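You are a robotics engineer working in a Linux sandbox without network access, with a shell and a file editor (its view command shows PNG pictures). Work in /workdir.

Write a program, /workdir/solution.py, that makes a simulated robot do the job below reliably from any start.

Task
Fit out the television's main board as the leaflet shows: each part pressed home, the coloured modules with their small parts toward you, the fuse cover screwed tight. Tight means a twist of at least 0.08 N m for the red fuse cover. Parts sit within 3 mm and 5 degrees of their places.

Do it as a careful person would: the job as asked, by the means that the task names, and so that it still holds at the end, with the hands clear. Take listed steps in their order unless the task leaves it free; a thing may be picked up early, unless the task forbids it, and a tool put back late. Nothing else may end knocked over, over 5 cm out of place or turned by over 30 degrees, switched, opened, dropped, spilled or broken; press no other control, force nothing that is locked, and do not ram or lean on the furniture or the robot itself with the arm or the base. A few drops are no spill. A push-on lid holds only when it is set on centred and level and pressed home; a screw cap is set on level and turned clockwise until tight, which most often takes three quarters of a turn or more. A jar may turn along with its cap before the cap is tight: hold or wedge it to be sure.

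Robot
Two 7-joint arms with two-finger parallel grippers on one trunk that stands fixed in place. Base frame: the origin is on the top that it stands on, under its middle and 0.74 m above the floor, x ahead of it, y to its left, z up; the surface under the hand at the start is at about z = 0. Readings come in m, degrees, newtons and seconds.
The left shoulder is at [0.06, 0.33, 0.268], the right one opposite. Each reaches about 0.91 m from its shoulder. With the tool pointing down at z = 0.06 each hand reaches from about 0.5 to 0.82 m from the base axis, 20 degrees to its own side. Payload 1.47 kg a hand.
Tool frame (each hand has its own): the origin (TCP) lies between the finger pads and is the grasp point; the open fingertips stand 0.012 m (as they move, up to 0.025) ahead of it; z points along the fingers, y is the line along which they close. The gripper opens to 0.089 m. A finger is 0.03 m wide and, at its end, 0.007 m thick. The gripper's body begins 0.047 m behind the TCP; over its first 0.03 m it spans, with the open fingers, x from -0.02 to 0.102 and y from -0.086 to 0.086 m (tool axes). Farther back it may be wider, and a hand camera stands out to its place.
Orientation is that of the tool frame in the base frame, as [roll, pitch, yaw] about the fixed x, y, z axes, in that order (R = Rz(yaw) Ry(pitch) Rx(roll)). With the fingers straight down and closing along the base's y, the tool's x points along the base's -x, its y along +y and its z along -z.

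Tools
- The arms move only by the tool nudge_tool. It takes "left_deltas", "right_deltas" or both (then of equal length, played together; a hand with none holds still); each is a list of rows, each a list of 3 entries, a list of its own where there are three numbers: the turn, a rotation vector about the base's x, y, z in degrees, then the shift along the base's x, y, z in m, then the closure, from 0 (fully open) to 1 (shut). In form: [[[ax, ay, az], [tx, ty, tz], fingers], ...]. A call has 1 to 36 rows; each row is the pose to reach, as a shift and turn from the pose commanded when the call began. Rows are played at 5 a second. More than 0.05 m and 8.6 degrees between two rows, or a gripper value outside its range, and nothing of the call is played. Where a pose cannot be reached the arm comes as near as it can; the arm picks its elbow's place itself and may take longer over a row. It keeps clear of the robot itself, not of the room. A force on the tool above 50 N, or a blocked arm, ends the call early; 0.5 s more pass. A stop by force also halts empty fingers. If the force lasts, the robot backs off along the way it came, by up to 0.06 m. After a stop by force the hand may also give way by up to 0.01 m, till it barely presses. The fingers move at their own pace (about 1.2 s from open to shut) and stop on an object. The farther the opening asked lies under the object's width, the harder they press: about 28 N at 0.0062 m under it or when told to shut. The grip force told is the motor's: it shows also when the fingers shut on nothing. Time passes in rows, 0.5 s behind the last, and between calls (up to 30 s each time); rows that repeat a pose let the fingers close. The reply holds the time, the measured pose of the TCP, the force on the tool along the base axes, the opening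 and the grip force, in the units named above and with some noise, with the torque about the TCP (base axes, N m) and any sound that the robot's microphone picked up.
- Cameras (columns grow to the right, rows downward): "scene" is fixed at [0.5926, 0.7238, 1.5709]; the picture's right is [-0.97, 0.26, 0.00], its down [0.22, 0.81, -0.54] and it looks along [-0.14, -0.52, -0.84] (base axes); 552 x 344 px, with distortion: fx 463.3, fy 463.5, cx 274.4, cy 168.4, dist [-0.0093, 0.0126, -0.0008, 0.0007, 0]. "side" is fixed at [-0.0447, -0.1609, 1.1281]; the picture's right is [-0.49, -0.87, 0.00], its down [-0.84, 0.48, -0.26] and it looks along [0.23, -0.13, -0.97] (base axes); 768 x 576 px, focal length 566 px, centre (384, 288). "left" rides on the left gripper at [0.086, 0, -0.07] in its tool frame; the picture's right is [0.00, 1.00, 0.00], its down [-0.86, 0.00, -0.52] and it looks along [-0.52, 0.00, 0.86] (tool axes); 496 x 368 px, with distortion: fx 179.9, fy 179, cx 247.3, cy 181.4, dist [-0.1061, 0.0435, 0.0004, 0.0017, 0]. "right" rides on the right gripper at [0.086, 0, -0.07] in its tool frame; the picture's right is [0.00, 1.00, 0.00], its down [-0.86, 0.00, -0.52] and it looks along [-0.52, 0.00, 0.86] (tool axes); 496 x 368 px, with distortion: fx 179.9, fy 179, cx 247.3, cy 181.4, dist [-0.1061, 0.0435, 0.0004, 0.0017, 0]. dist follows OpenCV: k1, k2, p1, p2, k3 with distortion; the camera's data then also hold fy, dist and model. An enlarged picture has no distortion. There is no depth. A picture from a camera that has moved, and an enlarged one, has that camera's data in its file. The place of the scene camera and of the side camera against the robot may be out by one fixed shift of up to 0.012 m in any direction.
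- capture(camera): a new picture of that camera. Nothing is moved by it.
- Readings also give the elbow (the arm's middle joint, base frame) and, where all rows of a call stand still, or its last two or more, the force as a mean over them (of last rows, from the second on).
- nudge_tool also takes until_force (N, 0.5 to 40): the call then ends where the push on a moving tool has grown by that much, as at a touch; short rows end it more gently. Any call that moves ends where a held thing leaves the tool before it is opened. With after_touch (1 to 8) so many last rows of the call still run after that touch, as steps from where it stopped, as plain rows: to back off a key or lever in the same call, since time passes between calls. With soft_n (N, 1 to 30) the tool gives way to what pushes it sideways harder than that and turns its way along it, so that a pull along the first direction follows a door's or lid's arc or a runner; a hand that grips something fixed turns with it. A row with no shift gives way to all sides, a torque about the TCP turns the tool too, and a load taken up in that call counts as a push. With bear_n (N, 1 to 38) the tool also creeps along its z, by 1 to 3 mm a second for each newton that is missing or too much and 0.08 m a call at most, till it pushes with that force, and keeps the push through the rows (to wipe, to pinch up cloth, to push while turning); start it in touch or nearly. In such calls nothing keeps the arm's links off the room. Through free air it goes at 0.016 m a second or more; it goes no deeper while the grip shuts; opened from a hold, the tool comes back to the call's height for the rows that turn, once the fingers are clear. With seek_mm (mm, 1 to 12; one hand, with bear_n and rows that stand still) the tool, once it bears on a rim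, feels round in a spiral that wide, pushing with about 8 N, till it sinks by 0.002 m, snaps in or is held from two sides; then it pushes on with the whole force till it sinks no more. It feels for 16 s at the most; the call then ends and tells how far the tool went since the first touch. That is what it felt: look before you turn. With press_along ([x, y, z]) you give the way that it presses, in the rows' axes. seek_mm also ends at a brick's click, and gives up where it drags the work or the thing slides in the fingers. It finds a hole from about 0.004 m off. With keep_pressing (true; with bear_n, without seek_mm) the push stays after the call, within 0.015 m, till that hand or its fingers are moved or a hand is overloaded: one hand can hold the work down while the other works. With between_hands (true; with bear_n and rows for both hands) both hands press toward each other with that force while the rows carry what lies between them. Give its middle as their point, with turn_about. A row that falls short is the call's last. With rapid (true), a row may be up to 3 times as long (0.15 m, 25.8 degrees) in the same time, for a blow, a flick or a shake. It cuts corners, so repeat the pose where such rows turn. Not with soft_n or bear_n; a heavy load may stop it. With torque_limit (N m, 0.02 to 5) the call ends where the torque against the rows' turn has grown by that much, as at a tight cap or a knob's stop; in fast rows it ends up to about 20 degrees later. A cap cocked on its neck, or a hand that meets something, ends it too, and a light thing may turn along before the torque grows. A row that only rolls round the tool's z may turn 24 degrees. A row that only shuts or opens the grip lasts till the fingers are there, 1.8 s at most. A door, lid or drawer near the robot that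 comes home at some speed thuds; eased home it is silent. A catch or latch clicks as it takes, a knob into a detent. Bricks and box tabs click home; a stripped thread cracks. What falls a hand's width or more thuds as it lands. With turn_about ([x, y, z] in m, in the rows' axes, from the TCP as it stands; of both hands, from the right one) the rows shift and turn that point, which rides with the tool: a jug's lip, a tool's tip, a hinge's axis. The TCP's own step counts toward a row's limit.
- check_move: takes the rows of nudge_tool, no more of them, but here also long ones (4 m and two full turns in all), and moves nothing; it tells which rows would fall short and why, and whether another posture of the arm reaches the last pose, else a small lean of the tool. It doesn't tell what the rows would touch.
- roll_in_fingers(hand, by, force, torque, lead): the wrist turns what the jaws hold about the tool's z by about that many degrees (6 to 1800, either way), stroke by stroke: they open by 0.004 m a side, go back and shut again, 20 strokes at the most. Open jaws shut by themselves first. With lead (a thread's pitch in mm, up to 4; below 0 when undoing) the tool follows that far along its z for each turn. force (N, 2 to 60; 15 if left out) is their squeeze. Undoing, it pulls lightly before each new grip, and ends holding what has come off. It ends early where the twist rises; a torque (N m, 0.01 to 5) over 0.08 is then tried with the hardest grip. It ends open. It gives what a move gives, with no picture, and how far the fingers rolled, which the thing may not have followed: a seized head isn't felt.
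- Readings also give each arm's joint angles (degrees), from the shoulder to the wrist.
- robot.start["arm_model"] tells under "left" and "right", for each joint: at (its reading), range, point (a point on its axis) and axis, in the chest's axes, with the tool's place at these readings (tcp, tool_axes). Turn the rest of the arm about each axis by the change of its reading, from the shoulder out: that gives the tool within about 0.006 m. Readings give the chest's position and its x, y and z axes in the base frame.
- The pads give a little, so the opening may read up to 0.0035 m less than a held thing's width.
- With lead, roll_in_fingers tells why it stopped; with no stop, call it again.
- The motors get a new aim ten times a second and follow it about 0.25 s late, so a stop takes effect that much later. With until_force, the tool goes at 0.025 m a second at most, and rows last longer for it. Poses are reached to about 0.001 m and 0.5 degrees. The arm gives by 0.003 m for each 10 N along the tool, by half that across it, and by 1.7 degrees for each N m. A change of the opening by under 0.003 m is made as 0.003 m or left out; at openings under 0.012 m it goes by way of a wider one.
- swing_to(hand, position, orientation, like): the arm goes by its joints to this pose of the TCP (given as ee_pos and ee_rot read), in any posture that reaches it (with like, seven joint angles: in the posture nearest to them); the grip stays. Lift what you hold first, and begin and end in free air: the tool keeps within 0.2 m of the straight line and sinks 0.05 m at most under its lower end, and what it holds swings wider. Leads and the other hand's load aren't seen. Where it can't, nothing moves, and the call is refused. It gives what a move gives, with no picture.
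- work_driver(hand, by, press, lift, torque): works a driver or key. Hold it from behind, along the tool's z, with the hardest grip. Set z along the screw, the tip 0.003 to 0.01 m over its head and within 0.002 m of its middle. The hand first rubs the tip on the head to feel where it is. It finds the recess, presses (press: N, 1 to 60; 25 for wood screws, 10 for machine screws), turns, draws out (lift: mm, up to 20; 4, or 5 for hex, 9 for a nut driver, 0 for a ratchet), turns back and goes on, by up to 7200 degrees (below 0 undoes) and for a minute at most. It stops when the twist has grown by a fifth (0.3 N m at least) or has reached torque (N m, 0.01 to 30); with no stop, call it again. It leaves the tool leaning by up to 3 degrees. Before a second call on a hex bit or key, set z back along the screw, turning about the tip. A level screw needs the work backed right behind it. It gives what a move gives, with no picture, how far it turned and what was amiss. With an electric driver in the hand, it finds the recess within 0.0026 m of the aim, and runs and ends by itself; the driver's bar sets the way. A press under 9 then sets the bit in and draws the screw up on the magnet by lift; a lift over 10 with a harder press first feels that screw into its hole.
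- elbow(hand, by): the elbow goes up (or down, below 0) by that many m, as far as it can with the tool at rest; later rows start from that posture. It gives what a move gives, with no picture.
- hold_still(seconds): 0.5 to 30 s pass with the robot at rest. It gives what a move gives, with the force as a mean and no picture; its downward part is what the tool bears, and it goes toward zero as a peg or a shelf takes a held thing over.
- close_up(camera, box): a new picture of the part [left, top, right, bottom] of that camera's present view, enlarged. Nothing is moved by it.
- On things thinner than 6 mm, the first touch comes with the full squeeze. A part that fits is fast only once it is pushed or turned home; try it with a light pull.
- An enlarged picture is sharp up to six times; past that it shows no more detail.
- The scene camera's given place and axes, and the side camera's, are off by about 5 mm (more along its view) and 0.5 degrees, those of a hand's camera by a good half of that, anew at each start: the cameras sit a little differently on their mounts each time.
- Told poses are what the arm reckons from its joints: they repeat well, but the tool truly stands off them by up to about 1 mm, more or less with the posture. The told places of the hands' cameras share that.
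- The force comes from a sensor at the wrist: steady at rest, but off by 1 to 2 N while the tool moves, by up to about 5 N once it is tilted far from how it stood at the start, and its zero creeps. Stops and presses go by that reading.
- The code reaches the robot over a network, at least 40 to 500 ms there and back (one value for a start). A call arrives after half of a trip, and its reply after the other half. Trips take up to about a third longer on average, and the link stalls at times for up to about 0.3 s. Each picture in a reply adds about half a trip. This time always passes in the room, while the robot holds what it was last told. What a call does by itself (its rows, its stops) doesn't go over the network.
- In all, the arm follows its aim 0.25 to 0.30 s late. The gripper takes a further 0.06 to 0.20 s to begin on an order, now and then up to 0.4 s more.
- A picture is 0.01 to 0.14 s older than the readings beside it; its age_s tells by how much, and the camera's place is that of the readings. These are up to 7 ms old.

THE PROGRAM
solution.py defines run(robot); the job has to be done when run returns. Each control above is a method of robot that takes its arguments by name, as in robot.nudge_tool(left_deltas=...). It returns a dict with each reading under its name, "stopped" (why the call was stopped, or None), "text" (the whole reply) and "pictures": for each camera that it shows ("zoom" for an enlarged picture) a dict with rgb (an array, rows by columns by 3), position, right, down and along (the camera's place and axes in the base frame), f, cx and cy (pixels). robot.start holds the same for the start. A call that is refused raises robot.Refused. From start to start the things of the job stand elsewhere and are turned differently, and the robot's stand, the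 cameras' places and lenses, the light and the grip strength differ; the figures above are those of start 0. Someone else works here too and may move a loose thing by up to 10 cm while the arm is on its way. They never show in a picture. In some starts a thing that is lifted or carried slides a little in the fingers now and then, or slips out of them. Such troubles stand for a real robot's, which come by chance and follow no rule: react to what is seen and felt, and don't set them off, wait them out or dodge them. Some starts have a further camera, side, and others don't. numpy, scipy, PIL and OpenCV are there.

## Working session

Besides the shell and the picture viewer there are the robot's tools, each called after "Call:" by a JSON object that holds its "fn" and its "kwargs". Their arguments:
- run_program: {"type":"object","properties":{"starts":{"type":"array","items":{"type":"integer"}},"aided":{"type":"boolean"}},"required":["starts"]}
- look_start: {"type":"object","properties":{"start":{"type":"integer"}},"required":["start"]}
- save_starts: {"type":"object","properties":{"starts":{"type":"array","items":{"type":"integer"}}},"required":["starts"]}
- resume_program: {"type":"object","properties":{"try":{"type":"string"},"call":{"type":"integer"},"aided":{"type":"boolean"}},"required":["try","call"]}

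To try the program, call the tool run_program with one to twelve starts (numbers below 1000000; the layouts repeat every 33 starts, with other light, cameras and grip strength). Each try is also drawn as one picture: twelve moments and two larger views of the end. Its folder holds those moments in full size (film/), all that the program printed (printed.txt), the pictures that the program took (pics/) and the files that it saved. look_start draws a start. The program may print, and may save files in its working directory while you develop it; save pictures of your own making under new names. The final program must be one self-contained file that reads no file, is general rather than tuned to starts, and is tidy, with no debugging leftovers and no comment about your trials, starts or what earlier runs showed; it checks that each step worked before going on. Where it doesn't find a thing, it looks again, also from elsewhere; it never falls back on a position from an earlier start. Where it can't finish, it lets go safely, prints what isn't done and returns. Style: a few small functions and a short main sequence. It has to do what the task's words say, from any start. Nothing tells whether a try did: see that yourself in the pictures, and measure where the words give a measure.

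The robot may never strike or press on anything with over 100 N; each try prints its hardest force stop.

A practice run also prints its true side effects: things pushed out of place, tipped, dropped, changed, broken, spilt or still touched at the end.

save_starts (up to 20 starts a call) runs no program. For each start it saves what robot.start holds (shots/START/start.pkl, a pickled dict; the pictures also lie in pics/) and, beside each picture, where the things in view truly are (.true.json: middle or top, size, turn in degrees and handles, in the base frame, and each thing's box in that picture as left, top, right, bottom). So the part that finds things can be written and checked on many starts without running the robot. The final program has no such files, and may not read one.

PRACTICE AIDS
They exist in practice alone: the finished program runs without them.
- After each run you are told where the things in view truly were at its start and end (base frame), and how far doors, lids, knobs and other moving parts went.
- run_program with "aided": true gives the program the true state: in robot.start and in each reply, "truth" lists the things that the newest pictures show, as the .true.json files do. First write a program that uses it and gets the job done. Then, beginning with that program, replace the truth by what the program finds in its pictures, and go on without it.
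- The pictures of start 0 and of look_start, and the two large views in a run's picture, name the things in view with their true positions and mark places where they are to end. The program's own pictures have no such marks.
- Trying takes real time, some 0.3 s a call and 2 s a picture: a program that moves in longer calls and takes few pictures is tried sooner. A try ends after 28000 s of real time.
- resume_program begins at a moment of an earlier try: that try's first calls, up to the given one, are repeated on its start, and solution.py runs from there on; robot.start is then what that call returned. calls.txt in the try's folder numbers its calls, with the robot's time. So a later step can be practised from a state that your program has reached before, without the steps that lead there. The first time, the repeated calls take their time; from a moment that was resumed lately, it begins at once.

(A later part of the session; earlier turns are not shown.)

```bash
cd /workdir && wc -l src/*.py && cat src/00_head.py src/10_geometry.py src/15_models.py src/16_palette.py
```

```text
   11 src/00_head.py
  161 src/10_geometry.py
   95 src/15_models.py
   19 src/16_palette.py
  120 src/20_arm.py
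  118 src/25_clearance.py
  177 src/30_vision.py
  148 src/35_search.py
   94 src/40_motion.py
  121 src/50_cell.py
  127 src/55_survey.py
  168 src/60_plan.py
  136 src/70_handle.py
   16 src/80_job.py
 1511 total
"""Fit out the television's main board in the leaflet's order."""
import itertools
import math
from dataclasses import dataclass
from functools import cache, cached_property

import cv2
import numpy as np
from scipy.optimize import least_squares
from scipy.sparse.csgraph import dijkstra
from scipy.spatial.transform import Rotation
# ---------------------------------------------------------------- poses and solids

MM = 0.001
X, Y, Z = np.eye(3)


def unit(v):
    return v / np.maximum(np.linalg.norm(v, axis=-1, keepdims=True), 1e-12)


def pose(at=(0, 0, 0), axes=np.eye(3)):
    out = np.eye(4)
    out[:3, :3], out[:3, 3] = axes, at
    return out


def turn(axis, degrees):
    return pose(axes=Rotation.from_rotvec(np.radians(degrees) * np.asarray(axis)).as_matrix())


def inverse(T):
    return pose(-T[:3, :3].T @ T[:3, 3], T[:3, :3].T)


def apply(T, points):
    return np.asarray(points) @ T[:3, :3].T + T[:3, 3]


def displaced(T, step):
    """T shifted by step[:3] and turned about its own origin by the rotation vector step[3:], in outer axes."""
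    return pose(T[:3, 3] + step[:3], Rotation.from_rotvec(step[3:]).as_matrix() @ T[:3, :3])


def step_between(A, B):
    return np.r_[B[:3, 3] - A[:3, 3], Rotation.from_matrix(B[:3, :3] @ A[:3, :3].T).as_rotvec()]


def spread(shift_mm, degrees, axes=np.eye(3), pivot=np.zeros(3)):
    """How far a pose may be out: a column for each of three shifts along the axes and three turns about them."""
    ways = np.block([[axes, np.cross(pivot, axes.T).T], [0 * axes, axes]])
    return ways * (np.r_[np.ones(3) * shift_mm * MM, np.radians(np.ones(3) * degrees)] + 1e-6)


def angle(a, b):
    """Degrees between unit vectors."""
    return np.degrees(np.arccos(np.clip((a * b).sum(-1), -1, 1)))


def lattice(xs, ys, zs=(0.0,)):
    return np.array(list(itertools.product(xs, ys, zs)))


def around(centre, radius):
    """Points all round the centre."""
    return centre + radius * unit(lattice(*[(-1, 0, 1)] * 3))


class Solid:
    """A convex body between two polygons (mm), with its faces for ray casting and its edges for matching."""

    def __init__(self, colour, low, high, bevel=0.0, smooth=False):
        self.colour, self.bevel, self.smooth = colour, bevel * MM, smooth
        low, high = np.array(low, float) * MM, np.array(high, float) * MM
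        self.corners = np.vstack([low, high])
        self.middle = (self.corners.min(0) + self.corners.max(0)) / 2
        self.half = np.ptp(self.corners, axis=0) / 2
        n = len(low)
        sides = unit(np.cross(np.roll(low, -1, 0) - low, high - low))
        lid = unit(np.cross(low[1] - low[0], low[2] - low[1]))
        self.normals = np.vstack([sides, -lid, lid])
        self.offsets = (self.normals * np.vstack([low, low[0], high[0]])).sum(1)
        rows = []
        for i in range(n):
            j = (i + 1) % n
            for a, b, face, soft in ((low[i], low[j], -lid, 0), (high[i], high[j], lid, 0),
                                     (low[i], high[i], sides[i - 1], smooth)):
                count = int(np.clip(np.round(np.linalg.norm(b - a) / (2 * MM)), smooth, 30))
                rows += [np.r_[a + (b - a) * (k + 0.5) / count, unit(b - a), sides[i], face, soft]
                         for k in range(count)]
        self.edges = np.reshape(rows, (-1, 13))

    def shifted(self, by):
        return Solid(self.colour, *np.split(self.corners / MM + by, 2), self.bevel / MM, self.smooth)

    def depth(self, eye, rays):
        """Where each ray enters, in units of its length; inf for a miss."""
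        slope = rays @ self.normals.T
        reach = (self.offsets - self.normals @ eye) / np.where(np.abs(slope) < 1e-12, 1e-12, slope)
        enter = np.where(slope <= -1e-12, reach, -np.inf).max(1)
        leave = np.where(slope > -1e-12, reach, np.inf).min(1)
        return np.where((enter <= leave) & (enter > 0), enter, np.inf)

    def outline(self, eye):
        """Points and directions of the edges that face the eye, and which of them are contours."""
        point, along, one, other, soft = np.split(self.edges, [3, 6, 9, 12], axis=1)
        faces = [((eye - point) * normal).sum(1) > 0 for normal in (one, other)]
        contour = faces[0] != faces[1]
        keep = contour | (faces[0] & (soft[:, 0] == 0))
        outward = unit(np.cross(along, eye - point))
        outward *= np.sign((outward * (one + other)).sum(1, keepdims=True))
        outward = np.where(contour[:, None], outward, unit(one + other))
        core = (one + other) / (1 + (one * other).sum(1, keepdims=True))
        return point[keep], (self.bevel * (outward - core))[keep], along[keep], contour[keep]


def span(extent):
    return (-extent / 2, extent / 2) if np.isscalar(extent) else extent


def block(colour, x, y, z, at=(0, 0), bevel=0.0):
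    """A box; each extent is a range, or a size about the middle."""
    (x0, x1), (y0, y1) = np.add(span(x), at[0]), np.add(span(y), at[1])
    low, high = ([(x0, y0, h), (x1, y0, h), (x1, y1, h), (x0, y1, h)] for h in span(z))
    return Solid(colour, low, high, bevel)


def drum(colour, diameter, z, at=(0, 0), bevel=0.0, top=None):
    """An upright cylinder, or a cone that narrows to the diameter top."""
    angles = np.arange(24) * np.pi / 12
    circle = np.c_[np.cos(angles), np.sin(angles)] * 1.004 / 2
    low, high = (np.c_[circle * d + at, np.full(24, h)] for d, h in zip((diameter, top or diameter), z))
    return Solid(colour, low, high, bevel, smooth=True)


def paint(solid):
    """A patch of colour that has no edges to match."""
    solid.edges = np.empty((0, 13))
    return solid


def cast(bodies, eye, rays):
    """Depth and colour of the first solid on each ray; bodies are (solids, pose) pairs."""
    depth, colour = np.full(len(rays), np.inf), np.full(len(rays), -1)
    lengths = np.linalg.norm(rays, axis=1)
    for solids, T in bodies:
        start, ways = apply(inverse(T), eye), rays @ T[:3, :3]
        for solid in solids:
            to = solid.middle - start
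            near = np.flatnonzero(to @ to - (ways @ to / lengths) ** 2 <= solid.half @ solid.half)
            found = solid.depth(start, ways[near])
            first = found < depth[near]
            depth[near[first]], colour[near[first]] = found[first], solid.colour
    return depth, colour


class Skin:
    """Points spread evenly over what shows of some solids from six sides; each stands for the same area."""

    def __init__(self, solids, count=400):
        corners = np.vstack([solid.corners for solid in solids])
        low, size = corners.min(0), np.ptp(corners, axis=0)
        self.area, rows = 2 * size @ np.roll(size, 1) / count, []
        for normal in (X, Y, Z, -X, -Y, -Z):
            counts = np.where(normal, 1, np.ceil(size / np.sqrt(self.area))).astype(int)
            eye = low + size / 2 + 50 * normal
            rays = low + size * (np.array(list(np.ndindex(*counts))) + 0.5) / counts - eye
            depth, colour = cast([(solids, np.eye(4))], eye, rays)
            hit = np.isfinite(depth)
            rows.append(np.c_[eye + rays[hit] * depth[hit, None], np.tile(normal, (hit.sum(), 1)), colour[hit]])
        self.points, self.normals, colours = np.split(np.vstack(rows), [3, 6], axis=1)
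        self.colours = colours[:, 0].astype(int)
# ---------------------------------------------------------------- the parts and the bench, in mm
# A part's frame lies in the middle of its foot: x across its thickness, y along its width, z up.

WOOD, SLATE, CIRCUIT, PAPER, BLACK, METAL, WHITE, RED, ORANGE, COPPER, YELLOW, GREEN, BLUE, UNKNOWN = range(14)


@dataclass(eq=False)
class Kind:
    name: str
    solids: list
    socket: list
    marks: tuple = ()           # details that tell its ends apart
    seat: float = 29.0          # height of its foot once home
    mouth: float = 37.0         # height of its foot where it first meets the board's fittings
    ways: int = 2               # how many ways round it may go in

    def __post_init__(self):
        corners = np.vstack([solid.corners for solid in self.solids])
        self.middle = Z * corners[:, 2].max() / 2
        self.half = np.abs(corners - self.middle).max(0)
        self.corners, self.radius = corners, np.linalg.norm(corners - self.middle, axis=1).max()
        self.hull = block(UNKNOWN, *(2 * self.half[:2] / MM + 2), (0, 2 * self.half[2] / MM + 1))
        self.skin = Skin(self.solids)
        self.round = self.ways > 2
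        self.spins = np.array([turn(Z, 360 * way / self.ways) for way in range(self.ways)])


def collar(colour, x, y, wall=2.4, top=37):
    """A socket's frame; the hollow is drawn as a thin lid."""
    return [block(colour, x, y, (29, top)), block(UNKNOWN, x - 2 * wall, y - 2 * wall, (top, top + 0.02))]


def ring(colour, outer, inner, top):
    return [drum(colour, outer, (29, top)), drum(UNKNOWN, inner, (top, top + 0.02))]


def module(name, colour):
    small_parts = paint(block(UNKNOWN, (-0.9, -0.8), 42, (9, 37)))
    return Kind(f"{name} module", [block(colour, 12, 46, (38, 49), bevel=1.2), block(colour, 1.6, 44, (8, 38)),
                                   block(colour, 5, 38, (0, 8), bevel=0.8), small_parts],
                collar(colour, 11.6, 44, wall=2.7), ways=1)


MODULES = {name: module(name, colour) for name, colour in
           dict(blue=BLUE, yellow=YELLOW, red=RED, white=WHITE, green=GREEN).items()}
FLYBACK = Kind("flyback transformer",
               [drum(BLACK, 31.4, (6.5, 51), bevel=2), drum(RED, 12, (51, 60), bevel=1.5),
                block(YELLOW, 17, 23, (0, 6.5), bevel=0.8),
                *(block(BLACK, 10, 10, (10, 46), at=(0, y), bevel=1.2) for y in (-18, 18))],
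               collar(BLACK, 23.6, 29.6))
SINK = Kind("heat sink", [block(METAL, 9, 18, (0, 34)), paint(block(METAL, 3, 31, (0, 34))),
                          *(block(METAL, 18, 1.2, (0, 34), at=(0, y)) for y in (-15.4, -12.2, -9, 9, 12.2, 15.4))],
            [block(METAL, 4.3, 10.2, (29, 48.8))], marks=(block(UNKNOWN, 6.4, 12.4, (-0.05, 0)),), mouth=49)
CAN = Kind("shield can", [block(COPPER, 25.4, 55.4, (0, 55), bevel=0.3)], collar(METAL, 30.4, 60.6, wall=1.9, top=34.2),
           marks=tuple(drum(BLACK, 3.6, (55, 55.05), at=(0, y)) for y in (-13.8, 0, 13.8)), mouth=79)
CAPACITOR = Kind("capacitor", [drum(BLUE, 24.5, (0, 41.8), bevel=1), drum(METAL, 19, (41.8, 42))],
                 ring(METAL, 32, 25.8, 39), mouth=39, ways=12)
TUNER = Kind("tuner", [block(METAL, 18, 54, (6.5, 46.6), bevel=0.5), block(YELLOW, 7.3, 44.5, (0, 6.5), bevel=0.8)],
             collar(BLACK, 13.6, 51.7))
RELAY = Kind("relay", [block(ORANGE, 17.6, 21.6, (11.5, 35), bevel=1.2), block(BLACK, 18, 22, (7, 11.5), bevel=0.5),
                       block(YELLOW, 11.5, 14.5, (0, 7), bevel=0.8)], collar(BLACK, 17.7, 21.4))
FUSE = Kind("fuse", [drum(WHITE, 6.1, (0, 32), bevel=0.5)], ring(BLACK, 13.9, 6.7, 48), mouth=48, ways=12)
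COVER = Kind("fuse cover", [drum(RED, 23.5, (0, 25))], [], marks=(drum(UNKNOWN, 15, (-0.05, 0)),), seat=38, mouth=62, ways=12)
POWER = Kind("power transformer",
             [block(BLACK, 16, 44, (8, 45)), block(YELLOW, 35, 28.6, (14.7, 36), bevel=3),
              block(YELLOW, 20.5, 26.5, (0, 6.5), bevel=0.8),
              *(block(BLACK, 36, 31, z) for z in ((6.5, 8), (13, 14.7), (36, 37.7)))], collar(BLACK, 27.7, 33.7))

# The leaflet's steps, with each socket's place from the middle of the board.
STEPS = [(MODULES["blue"], (72.6, -8.9)), (MODULES["yellow"], (72.6, 58.3)), (MODULES["red"], (72.6, 125.4)),
         (FLYBACK, (72.6, -128.1)), (SINK, (72.6, -70.0)), (SINK, (5.5, -22.0)),
         (MODULES["white"], (5.5, 45.2)), (MODULES["green"], (5.5, 122.2)), (CAN, (5.5, 45.2)), (CAN, (5.5, 122.2)),
         (CAPACITOR, (5.5, -78.1)), (CAPACITOR, (5.5, -130.2)), (TUNER, (-65.6, 120.1)),
         (RELAY, (-65.6, 54.9)), (RELAY, (-65.6, 7.9)), (FUSE, (-65.6, -45.2)), (COVER, (-65.6, -45.2)),
         (POWER, (-65.6, -118.3))]

FRAME = [block(CIRCUIT, 211, 331, (27, 29)),
         *(block(BLUE, 221, 16.5, (0, 32), at=(0, y), bevel=0.8) for y in (-173.7, 173.7)),
         *(block(BLUE, 221, 16, (0, 27), at=(0, y)) for y in (-158, 158)),
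         *(drum(METAL, 16, (32, 36.5), at=(x, y), bevel=0.6) for x in (-98.3, 98.3) for y in (-169.3, 169.3))]
SOCKETS = [solid.shifted((*at, 0)) for kind, at in STEPS for solid in kind.socket]
BOARD = FRAME + SOCKETS
TRAYS = [block(SLATE, (-99.5, 75.3), (237, 418), (0, 6)), block(SLATE, (-99.5, 36), (-416, -238), (0, 6))]
NESTS = [*(block(SLATE, 13, 47, (6, 13.5), at) for at in ((-13, 282), (47, 282), (-13, 368), (47, 368), (-73, 368))),
         *(block(SLATE, 22, 26, (6, 13.5), at=(-72.5, y)) for y in (-268, -325)),
         block(SLATE, 16, 55, (6, 13.5), at=(-73, 282)), block(SLATE, 28, 33, (6, 13.5), at=(-2, -277)),
         block(SLATE, 32, 37, (6, 13.5), at=(-2, -366.5)), drum(SLATE, 16, (6, 18.5), at=(-73, -385))]
RACKS = [(list(MODULES.values()), [(-13, 282, 7), (47, 282, 7), (-13, 368, 7), (47, 368, 7), (-73, 368, 7)]),
         ([FUSE], [(-73, -385, 6)])]
TABLE = [block(WOOD, (-415, 435), (-575, 1500), (-40, 0))]
SURROUNDS = [block(UNKNOWN, (430, 600), (-700, 1500), (0, 1500)), block(UNKNOWN, (-900, 600), (-700, -570), (0, 1500)),
             block(UNKNOWN, (-130, 170), (505, 1200), (0, 25)), block(UNKNOWN, (140, 435), (650, 1300), (0, 300))]
# The leaflet on its stand, in a frame that leans back as it does.
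LEAFLET = [Solid(PAPER, *([(0, y, 0), (168, y, 91), (0, y, 302)] for y in (210, -210)))]
LEAFLET_LEAN = turn(Y, 28.5)
# How each colour looks beside the bench's wood: shades of a mean tone (see View.tones) and its three spreads.
PALETTE = {
    WOOD: [(-0.18, 0.02, 0.02, 0.21, 0.03, 0.03), (0.07, 0.00, 0.01, 0.18, 0.03, 0.03)],
    SLATE: [(-0.44, -0.15, -0.27, 0.23, 0.03, 0.03)],
    CIRCUIT: [(-0.18, 0.14, 0.23, 0.20, 0.03, 0.05), (-0.11, 0.09, 0.11, 0.22, 0.03, 0.05),
              (0.14, 0.02, -0.04, 0.19, 0.03, 0.05), (0.48, -0.08, -0.18, 0.20, 0.04, 0.04)],
    PAPER: [(-0.46, 0.10, 0.05, 0.21, 0.04, 0.06), (-0.03, -0.02, -0.06, 0.22, 0.03, 0.05),
            (0.33, -0.12, -0.20, 0.29, 0.03, 0.03)],
    BLACK: [(-1.17, 0.00, -0.08, 0.31, 0.06, 0.09), (-0.70, -0.12, -0.24, 0.34, 0.03, 0.04)],
    METAL: [(0.09, -0.12, -0.18, 0.23, 0.03, 0.04), (0.49, -0.15, -0.23, 0.24, 0.03, 0.04)],
    WHITE: [(-0.34, -0.11, -0.17, 0.31, 0.03, 0.04), (0.69, -0.15, -0.23, 0.15, 0.03, 0.03)],
    RED: [(-0.86, 0.78, -0.04, 0.25, 0.15, 0.08), (-0.20, 0.72, -0.19, 0.24, 0.15, 0.04)],
    ORANGE: [(-0.33, 0.42, 0.48, 0.29, 0.03, 0.08), (-0.11, 0.33, 0.24, 0.27, 0.04, 0.08)],
    COPPER: [(-0.62, 0.27, 0.47, 0.16, 0.03, 0.08), (-0.04, 0.13, 0.24, 0.25, 0.04, 0.04),
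             (0.56, -0.04, 0.09, 0.16, 0.07, 0.06)],
    YELLOW: [(-0.52, 0.10, 0.70, 0.25, 0.05, 0.27), (0.18, 0.02, 0.52, 0.20, 0.03, 0.12)],
    GREEN: [(-0.10, -0.64, 0.14, 0.34, 0.14, 0.09)],
    BLUE: [(-0.33, -0.36, -0.66, 0.23, 0.03, 0.03), (-0.14, -0.29, -0.58, 0.28, 0.03, 0.04)],
}
```

```bash
cd /workdir && cat src/20_arm.py src/25_clearance.py src/30_vision.py
```

```text
# ---------------------------------------------------------------- the arms' geometry
# Joint angles are in degrees and in the right arm's sense; lengths are those of an arm stretched upward.

SHOULDER = {"left": np.array([0.06, 0.33, 0.268]), "right": np.array([0.06, -0.33, 0.268])}
SENSE = {"left": np.array([-1, 1, -1, 1, -1, 1, -1]), "right": np.ones(7)}
ELBOW, WRIST = np.array([0.0525, 0, 0.293]), np.array([-0.025, 0, 0.6355])
TOOL = pose([-0.101, 0, 0.8824], np.diag([-1, -1, 1]))
PIVOTS = np.array([0 * Z, 0 * Z, 0 * Z, ELBOW, WRIST, WRIST, TOOL[:3, 3]])
LOWEST, HIGHEST = np.array([-175, -116, -175, -3, -175, -95, -175]), np.array([175, 118, 175, 181, 175, 178, 175])
DOWN = pose(axes=np.diag([-1, 1, -1]))
CAMERA = pose([0.086, 0, -0.07], np.array([[0, 1, 0], [-0.8555, 0, -0.5178], [-0.5178, 0, 0.8555]]).T)
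WIDEST = 88.9 * MM


def beads(a, b, radius):
    """Balls (centre and radius) that fill a capsule given in mm."""
    count = 1 + int(np.ceil(np.linalg.norm(np.subtract(b, a)) / (0.8 * radius)))
    return np.c_[np.linspace(a, b, count), np.full(count, radius)] * MM


LIMBS = [(0, beads((0, 0, -240), (0, 0, -110), 50)), (1, beads((0, 0, -70), (0, 0, 5), 52)),
         (2, beads((0, 65, 0), (0, 65, 110), 50)), (2, beads((0, 0, 130), (0, 0, 200), 48)),
         (3, beads((15, 0, 230), (52, 0, 293), 48)), (4, beads((52, -60, 293), (-25, -50, 390), 46)),
         (4, beads((-25, 0, 400), (-25, 0, 470), 43)), (5, beads((-25, -30, 500), (-25, -60, 530), 33)),
         (5, beads((-25, -68, 560), (-25, -85, 635), 35)), (6, beads((-25, -55, 635), (-25, 0, 635), 43)),
         (6, beads((-101, 0, 615), (-101, 0, 700), 42))]
LINK_BALLS = np.vstack([balls for _, balls in LIMBS])
LINK_OF = np.concatenate([[link] * len(balls) for link, balls in LIMBS])
BODY_BALLS = np.vstack([beads((0, -14, -105), (0, 14, -105), 38), beads((0, 0, -150), (0, 0, -130), 42),
                        beads((0, -24, -67), (0, 24, -67), 20), beads((-43, 0, -92), (-43, 0, -106), 19),
                        beads((45, 0, -110), (75, 0, -95), 14), beads((89, -4, -74), (89, 4, -74), 22)])


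def tip_ahead(opening):
    """How far the fingertips stand ahead of the TCP."""
    return np.sqrt(0.055 ** 2 - (opening / 2 - 0.009) ** 2) - 0.0299


@cache
def finger_balls(opening):
    """Points on both fingers and balls round their knuckles, in the tool frame."""
    inner, tip = opening / 2 / MM, tip_ahead(opening) / MM
    skin = [(x, y, tip - back, 0) for back in (0, 5, 10, 16, 23, 31, 40, 50) for x in (-15.5, -8, 0, 8, 15.5)
            for y in (inner, inner + 7 + 0.44 * back)]
    finger = np.vstack([np.array(skin) * MM, beads((0, inner + 22, tip - 64), (0, 42, -90), 20)])
    return np.vstack([finger, finger * [1, -1, 1, 1]])


def moved(T, balls):
    return np.c_[apply(T, balls[:, :3]), balls[:, 3]]


def spin(axis, degrees):
    cross = np.cross(np.eye(3), axis)
    angle = np.radians(degrees)[..., None, None]
    return np.eye(3) + np.sin(angle) * cross + (1 - np.cos(angle)) * (cross @ cross)


def links(side, joints):
    """How each link is displaced from the stretched arm, for rows of joint angles."""
    out = np.tile(pose(SHOULDER[side]), (len(joints), 8, 1, 1))
    for j, pivot in enumerate(PIVOTS):
        R, before = spin(Y if j % 2 else Z, joints[:, j]), out[:, j, :3, :3]
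        out[:, j + 1, :3, :3] = before @ R
        out[:, j + 1, :3, 3] = out[:, j, :3, 3] + (before @ (pivot - R @ pivot)[..., None])[..., 0]
    return out


def tool_pose(side, joints):
    return links(side, joints[None])[0, 7] @ TOOL


def arm_balls(side, joints, hand):
    """Centres of the links' balls and then of the hand's (given in the tool frame), for rows of joint angles."""
    local = np.vstack([LINK_BALLS[:, :3] * [1, SENSE[side][0], 1], apply(TOOL, hand[:, :3])])
    frames = links(side, joints)[:, np.r_[LINK_OF, np.full(len(hand), 7)], :3]
    return np.einsum("nbij,bj->nbi", frames[..., :3], local) + frames[..., 3]


def postures(side, T):
    """Joint angles that reach the tool pose T: a row for each branch and angle of the last joint, NaN if none."""
    q7 = np.repeat(np.arange(-168.0, 169, 4), 2)
    R6 = T[:3, :3] @ TOOL[:3, :3].T @ spin(Z, -q7)
    seen = (SHOULDER[side] - T[:3, 3]) @ R6 - (WRIST - TOOL[:3, 3])
    forearm = WRIST - ELBOW
    with np.errstate(invalid="ignore"):
        bend = np.arccos(((seen ** 2).sum(1) - ELBOW @ ELBOW - forearm @ forearm)
                         / (2 * np.linalg.norm(ELBOW) * np.linalg.norm(forearm)))
        q4 = np.degrees(bend + np.arctan2(*ELBOW[::2]) - np.arctan2(*forearm[::2]))
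        wanted = -spin(Y, -q4) @ ELBOW - forearm
        q6 = np.degrees(np.resize([1, -1], len(q7)) * np.arccos(wanted[:, 2] / np.hypot(seen[:, 0], seen[:, 2]))
                        - np.arctan2(seen[:, 0], seen[:, 2]))
    tipped = (spin(Y, q6) @ seen[..., None])[..., 0]
    q5 = np.degrees(np.arctan2(0, wanted[:, 0]) - np.arctan2(tipped[:, 1], tipped[:, 0]))
    R3 = R6 @ (spin(Y, q4) @ spin(Z, q5) @ spin(Y, q6)).transpose(0, 2, 1)
    shoulder = np.degrees(np.c_[np.arctan2(R3[:, 1, 2], R3[:, 0, 2]), np.arccos(np.clip(R3[:, 2, 2], -1, 1)),
                                np.arctan2(R3[:, 2, 1], -R3[:, 2, 0])])
    rest = np.c_[q4, q5, q6, q7]
    joints = np.vstack([np.c_[shoulder, rest], np.c_[shoulder * [1, -1, 1] + [180, 0, 180], rest]])
    joints = (joints + 180) % 360 - 180
    joints[~((joints > LOWEST + 4) & (joints < HIGHEST - 4)).all(1)] = np.nan
    return joints


def casing(balls):
    return block(UNKNOWN, *np.c_[(balls[:, :3] - balls[:, 3:]).min(0), (balls[:, :3] + balls[:, 3:]).max(0)] / MM)


LIMB_SOLIDS = {side: [casing(balls * [1, sense[0], 1, 1]) for _, balls in LIMBS] for side, sense in SENSE.items()}
PALM = block(UNKNOWN, 42, 172, (-160, -47))


def limbs(side, joints, tcp, opening):
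    """The arm and its hand as bodies that may hide things."""
    inner, tip = opening / 2 / MM, tip_ahead(opening) / MM
    finger = Solid(UNKNOWN, *([(-16, inner, z), (16, inner, z), (16, inner + thick, z), (-16, inner + thick, z)]
                              for z, thick in ((tip - 75, 42), (tip + 1, 8))))
    frames = links(side, joints[None])[0]
    return [([finger, PALM], tcp), ([finger], tcp @ turn(Z, 180)),
            *(([solid], frames[link]) for solid, (link, _) in zip(LIMB_SOLIDS[side], LIMBS))]
# ---------------------------------------------------------------- keeping clear

FAR, SAFE, LINK_MARGIN = 40 * MM, 12 * MM, 8 * MM
LEVER = np.radians([0.65, 0.65, 0.5, 0.55, 0.3, 0.28, 0.12])        # about how far a degree moves the hand
PARKED = np.array([0.0, -20, 0, 68, 0, 122, 0])
EASY = np.array([90, 70, 90, 150, 175, 175, 175])
STAND = [drum(UNKNOWN, 100, (0, 78)), block(UNKNOWN, (-105, 78), 66, (72, 135)),
         block(UNKNOWN, (-260, 20), 220, (780, 1300)),
         *(solid for y in (-330, 330) for solid in (drum(UNKNOWN, 128, (0, 12), at=(60, y)),
                                                    block(UNKNOWN, (-40, 60), 60, (0, 55), at=(0, y))))]
MAST = beads((-12, 0, 140), (-190, 0, 800), 32)


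class Obstacles:
    """Boxes round the solids of (solids, pose) bodies, and balls."""

    def __init__(self, bodies, balls):
        boxes = [(T @ pose(solid.middle), solid.half, 0.0) for solids, T in bodies for solid in solids]
        boxes += [(pose(ball[:3]), np.zeros(3), ball[3]) for ball in balls]
        frames, self.half, self.radius = (np.array(column) for column in zip(*boxes))
        self.middle, self.axes = frames[:, :3, 3], frames[:, :3, :3]
        extent = (np.abs(self.axes) @ self.half[..., None])[..., 0] + self.radius[:, None] + FAR
        self.low, self.high = self.middle - extent, self.middle + extent

    def gaps(self, centres, radii):
        """The least clearance of each row of balls, FAR at most."""
        centres = np.ascontiguousarray(centres.transpose(0, 2, 1))
        low, high = (centres - radii).min(2), (centres + radii).max(2)
        row, box = np.nonzero(((low[:, None] < self.high) & (high[:, None] > self.low)).all(2))
        local = self.axes[box].transpose(0, 2, 1) @ (centres[row] - self.middle[box, :, None])
        out = np.abs(local) - self.half[box, :, None]
        distance = np.sqrt((np.maximum(out, 0) ** 2).sum(1)) + np.minimum(out.max(1), 0)
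        gaps = np.full(len(centres), FAR)
        np.minimum.at(gaps, row, (distance - radii).min(1) - self.radius[box])
        return gaps

    def hand_gaps(self, poses, hand):
        poses = np.asarray(poses)
        return np.minimum(*(self.gaps(balls[:, :3] @ poses[:, :3, :3].transpose(0, 2, 1) + poses[:, None, :3, 3], balls[:, 3])
                            for balls in (hand[hand[:, 3] > 0], hand[hand[:, 3] == 0])))

    def link_gaps(self, side, joints, hand):
        """Clearance of the links from these obstacles, and of the links and the hand from one another."""
        hand = hand[(hand[:, 3] > 0) | (np.arange(len(hand)) % 9 == 0)]
        centres = arm_balls(side, joints, hand)
        radii, link = np.r_[LINK_BALLS[:, 3], hand[:, 3]], np.r_[LINK_OF, np.full(len(hand), 7)]
        a, b = np.nonzero((link - link[:, None] >= 3) | ((link == 7) & (link[:, None] == 5)))
        room = radii[a] + radii[b] + 14 * MM * (link[a] < 5)
        own = (np.linalg.norm(centres[:, a] - centres[:, b], axis=2) - room).min(1)
        limbs = (link >= 2) & (link < 7)
        return np.minimum(own, self.gaps(centres[:, limbs], radii[limbs] + LINK_MARGIN))

    def arm_gaps(self, side, joints, hand):
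        return np.minimum(self.link_gaps(side, joints, hand), self.hand_gaps(links(side, joints)[:, 7] @ TOOL, hand))


def hand_balls(opening, load=np.empty((0, 3))):
    """The gripper and the points of what it holds, in the tool frame."""
    return np.vstack([BODY_BALLS, finger_balls(opening), np.c_[load, np.zeros(len(load))]])


def stride(a, b):
    return np.linalg.norm((b - a) * LEVER, axis=-1)


def find_way(side, start, goal, hand, obstacles, rng, detour=False):
    """Postures to pass through from start to goal with straight moves of the joints, or None."""
    def gaps(joints):
        return obstacles.arm_gaps(side, joints, hand)

    def free(a, b):
        line = np.linspace(a, b, 3 + int(stride(a, b) / (12 * MM)))
        need = np.minimum(SAFE, np.minimum(*(gap - 2 * MM + 0.1 * stride(end, line) for end, gap in ends)))
        return all((gaps(line[part]) >= need[part]).all() for part in np.s_[::4, :])

    ends = list(zip((start, goal), gaps(np.array([start, goal]))))
    if not detour and free(start, goal):
        return [goal]
    for scatter in (20, 35, 55):
        share = rng.choice([0, 0.25, 0.5, 0.75, 1], (160, 1))
        raised = rng.random((160, 1)) * scatter / 55
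        nodes = (start + share * (goal - start)) * (1 - raised) + raised * PARKED
        nodes = np.clip(nodes + rng.normal(size=nodes.shape) * scatter * 0.6, LOWEST + 8, HIGHEST - 8)
        nodes = np.vstack([start, goal, nodes[gaps(nodes) > 2 * SAFE][:60]])
        length, checked = stride(nodes[:, None], nodes) + 0.1, set()
        length[:2, :2] = 0
        for _ in range(80):
            before = dijkstra(length, indices=1, return_predecessors=True)[1]
            way = [0]
            while way[-1] > 1 or len(way) == 1:
                way.append(before[way[-1]])
            if way[-1] < 0:
                break
            for a, b in zip(way, way[1:]):
                if (a, b) not in checked and not free(nodes[a], nodes[b]):
                    length[a, b] = length[b, a] = 0
                    break
                checked.add((a, b))
            else:
                return list(nodes[way[1:]])
    return None


def reachable(side, poses, hand, obstacles, near):
    """The best posture for moving straight through the tool poses: (cost, joints at the first), or None."""
    rows = np.array([postures(side, T) for T in poses])
    rows = rows[:, (rows[..., 5] > 10).all(0) & (stride(rows[:-1], rows[1:]) < 0.3).all(0)]
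    slack = np.minimum(rows - LOWEST, HIGHEST - rows).min((0, 2))
    elbows = links(side, rows[-1])[:, 3, 2] @ np.r_[ELBOW, 1]
    cost = (0.5 * stride(near, rows[0]) + 0.02 * np.maximum(20 - slack, 0) + 2 * (0.56 - elbows)
            + 0.01 * np.maximum(45 - rows[..., 3].min(0), 0) + 0.01 * np.maximum(np.abs(rows[0]) - EASY, 0).sum(1))
    for some in np.split(np.argsort(cost), [6]):
        if len(some):
            gap = np.min([obstacles.link_gaps(side, joints[some], hand) for joints in rows], 0)
            total = np.where(gap < 4 * MM, np.inf, cost[some] + 15 * np.maximum(0.025 - gap, 0))
            if total.min() < np.inf:
                return total.min(), rows[0, some[total.argmin()]]
    return None
# ---------------------------------------------------------------- pictures

def sample(image, pixels):
    return cv2.remap(image, pixels.astype(np.float32), None, cv2.INTER_LINEAR, borderMode=cv2.BORDER_REPLICATE)


class View:
    """An enlarged (so undistorted) picture, the pose of its camera and the robot's limbs that may be in it."""

    def __init__(self, picture, mount, wood, limbs):
        axes = Rotation.from_matrix(np.column_stack([picture[k] for k in ("right", "down", "along")]))
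        self.told = pose(picture["position"], axes.as_matrix())
        self.pose, self.wood, self.limbs = self.told @ mount, wood, limbs
        self.f, self.centre = picture["f"], np.array([picture["cx"], picture["cy"]])
        self.rgb = picture["rgb"].astype(np.float32)
        self.size = np.array(self.rgb.shape[1::-1])
        self.columns, self.rows = self.size // 2        # of the grid on which colours are judged
        self.grid = np.stack(np.meshgrid(np.arange(self.columns), np.arange(self.rows)), -1) * 2 + 0.5

    @property
    def eye(self):
        return self.pose[:3, 3]

    @cached_property
    def slopes(self):
        level = cv2.GaussianBlur(np.log(self.rgb + 25), (0, 0), 0.8)
        return [cv2.Scharr(level, -1, *order, scale=1 / 32) for order in ((1, 0), (0, 1))]

    @cached_property
    def tones(self):
        """Brightness, red against green and green against blue on the grid, as logarithms."""
        return np.log(sample(self.rgb, self.grid).reshape(-1, 3) + 10) @ [[1 / 3, 1, 0], [1 / 3, -1, 1], [1 / 3, 0, -1]]

    @cached_property
    def likeness(self):
        """How well each colour suits each point of the grid: 0 for the best one, down to -4."""
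        tones = (self.tones - self.wood).T.astype(np.float32, order="C")

        def chance(shade):
            off = sum(((tone - mean) / width) ** 2 for tone, mean, width in zip(tones, shade, shade[3:]))
            return (1 + off / 7) ** -5 / math.prod(shade[3:])

        chances = np.array([sum(map(chance, shades)) / len(shades) for shades in PALETTE.values()])
        return np.vstack([np.log(chances / chances.max(0) + 0.02), np.full_like(tones[0], -0.7)])

    def project(self, points):
        local = apply(inverse(self.pose), points)
        return local[..., :2] / np.maximum(local[..., 2:], 1e-6) * self.f + self.centre

    def rays(self):
        flat = (self.grid.reshape(-1, 2) - self.centre) / self.f
        return np.c_[flat, np.ones(len(flat))] @ self.pose[:3, :3].T

    def shows(self, points, border):
        pixels = self.project(points)
        return ((pixels > border) & (pixels < self.size - 1 - border)).all(-1)


class Sight:
    """A view, the depth that the known bodies have in it and how well they explain its colours."""

    def __init__(self, view, bodies):
        self.view, self.rays = view, view.rays()
        self.depth, self.colour = np.full(len(self.rays), 10.0), np.full(len(self.rays), UNKNOWN)
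        self.add(view.limbs + bodies)

    def add(self, bodies):
        depth, colour = cast(bodies, self.view.eye, self.rays)
        self.colour, self.depth = np.where(depth < self.depth, colour, self.colour), np.minimum(depth, self.depth)
        self.__dict__.pop("explained", None)

    @cached_property
    def explained(self):
        colours = self.colour.astype(np.uint8).reshape(self.view.rows, -1)
        borders = cv2.morphologyEx(colours, cv2.MORPH_GRADIENT, np.ones((3, 3), np.uint8)).ravel() > 0
        like = np.take_along_axis(self.view.likeness, self.colour[None], 0)[0]
        return np.where(borders, np.maximum(like, -0.7), like)

    def spots(self, points):
        """The grid's index for points in the camera's axes (x, y, z first), and whether they are in plain view."""
        view, depth = self.view, np.maximum(points[2], 1e-3)
        column, row = (((points[k] / depth * view.f + view.centre[k] + 0.5) / 2).astype(np.int32) for k in (0, 1))
        inside = (column > 1) & (column < view.columns - 2) & (row > 1) & (row < view.rows - 2)
        index = (row * view.columns + column) * inside
        return index, inside & (depth < self.depth[index] + 3 * MM)

    def sees(self, points):
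        return self.spots(apply(inverse(self.view.pose), points).T)[1]

    def judge(self, skin, poses):
        """For each pose: how much better than the known bodies the skin explains the view, and its area in view."""
        local = (inverse(self.view.pose) @ poses)[:, :3].astype(np.float32)
        points = np.c_[skin.points, np.ones(len(skin.points))].T.astype(np.float32)
        index, seen = self.spots(local.transpose(1, 0, 2) @ points)
        to_eye = -unit(np.einsum("nij,ni->nj", local[:, :, :3], local[:, :, 3]))
        mirrors = (skin.colours == METAL) & (poses[:, 2, :3] @ skin.normals.T < 0.5)
        area = np.maximum(to_eye @ skin.normals.T, 0) * (seen & ~mirrors) * skin.area / MM ** 2
        return np.array([(area * (self.view.likeness[skin.colours, index] - self.explained[index])).sum(1), area.sum(1)])


class Edges:
    """A model's edge points that a sight shows, and the steps in the picture within so many mm across them."""

    def __init__(self, sight, solids, T, reach, body=()):
        view = self.view = sight.view
        eye = apply(inverse(T), view.eye)
        point, inset, along, contour = (np.concatenate(a) for a in zip(*(solid.outline(eye) for solid in solids)))
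        keep = np.flatnonzero(sight.sees(apply(T, point)))
        depth, _ = cast([([*solids, *body], np.eye(4))], eye, point[keep] - eye)
        keep = keep[(1 - depth) * np.linalg.norm(point[keep] - eye, axis=1) < 0.3 * MM]
        self.points, self.weight = (point + inset)[keep], np.where(contour[keep], 1.0, 0.5)
        if len(keep):
            self.width = max(2, round(reach * MM * view.f / np.linalg.norm(self.points - eye, axis=1).mean()))
            self.search(apply(T, self.points), along[keep] @ T[:3, :3].T)

    def search(self, points, along):
        self.pixels = self.view.project(points)
        tangent = unit(self.view.project(points + along * 0.1 * MM) - self.pixels)
        self.normal = tangent[:, ::-1] * [1, -1]
        offsets = np.arange(-self.width - 1, self.width + 2)
        lines = self.pixels[:, None] + offsets[:, None] * self.normal[:, None]
        du, dv = (sum(sample(image, lines + k * tangent[:, None]) for k in (-2, 0, 2)) / 3 for image in self.view.slopes)
        across, lengthwise = (((du * way[:, :1, None] + dv * way[:, 1:, None]) ** 2).sum(2)
                              for way in (self.normal, tangent))
        step = np.sqrt(np.maximum(across - 3 * lengthwise, 0))
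        before, here, after = step[:, :-2], step[:, 1:-1], step[:, 2:]
        peak = (here > before) & (here >= after)
        self.where = offsets[1:-1] + peak * 0.5 * (before - after) / np.minimum(before - 2 * here + after, -1e-9)
        self.strength = peak * here ** 2 / (here ** 2 + 0.03 ** 2)

    def pull(self, T, narrow):
        """The normal equations that draw the pose to the nearest steps, and how much of the edges has one."""
        view, world, sigma = self.view, apply(T, self.points), max(0.7, narrow * self.width)
        now = view.project(world)
        miss = self.where - ((now - self.pixels) * self.normal).sum(1, keepdims=True)
        share = self.strength * np.exp(-0.5 * (miss / sigma) ** 2)
        support = share.sum(1)
        miss = (share * miss).sum(1) / (support + 1e-9)
        trust = self.weight * support / (support + 0.15) / (2 * sigma) ** 2
        gradient = np.c_[self.normal * view.f, -(self.normal * (now - view.centre)).sum(1)] @ view.pose[:3, :3].T
        gradient /= (world - view.eye) @ view.pose[:3, 2:3]
        jacobian = np.c_[gradient, np.cross(world - T[:3, 3], gradient)]
        return jacobian.T @ (jacobian * trust[:, None]), jacobian.T @ (miss * trust), self.weight @ share.max(1)


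def edges_in(sights, *model):
    return [edges for sight in sights if len((edges := Edges(sight, *model)).points)]


def align(solids, T, sights, leeway, reaches=(3, 1.5, 0.8)):
    """Move a model onto the edges in the sights; returns its pose and the share of its edges that was found."""
    prior, stiffness = T, np.linalg.inv(leeway @ leeway.T)
    for reach in reaches:
        groups = edges_in(sights, solids, T, reach)
        if not groups:
            return T, 0.0
        for narrow in (0.6, 0.45, 0.35, 0.3, 0.3):
            matrix, pull, found = map(sum, zip(*(edges.pull(T, narrow) for edges in groups)))
            T = displaced(T, np.linalg.solve(matrix + stiffness, pull + stiffness @ step_between(T, prior)))
    return T, found / (sum(edges.weight.sum() for edges in groups) + 3)


def solve_mount(views, seen, board):
    """The camera's mount and the board's pose that best explain where each view has seen the board."""
    marks = lattice((-0.09, 0, 0.09), (-0.16, -0.05, 0.05, 0.16), (0.034,))
    leeway = np.r_[spread(3, 0.3).diagonal(), spread([50, 50, 0.5], [0.05, 0.05, 5]).diagonal()]

    def bearings(camera, T):
        return unit(apply(inverse(camera) @ T, marks))

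    def misses(x):
        mount, T = displaced(np.eye(4), x[:6]), displaced(board, x[6:])
        errors = [bearings(view.told @ mount, T) - bearings(view.pose, where) for view, where in zip(views, seen)]
        return np.r_[np.ravel(errors) / 0.003, x / leeway]

    x = least_squares(misses, np.zeros(12), x_scale=leeway).x
    return displaced(np.eye(4), x[:6]), displaced(board, x[6:])
```

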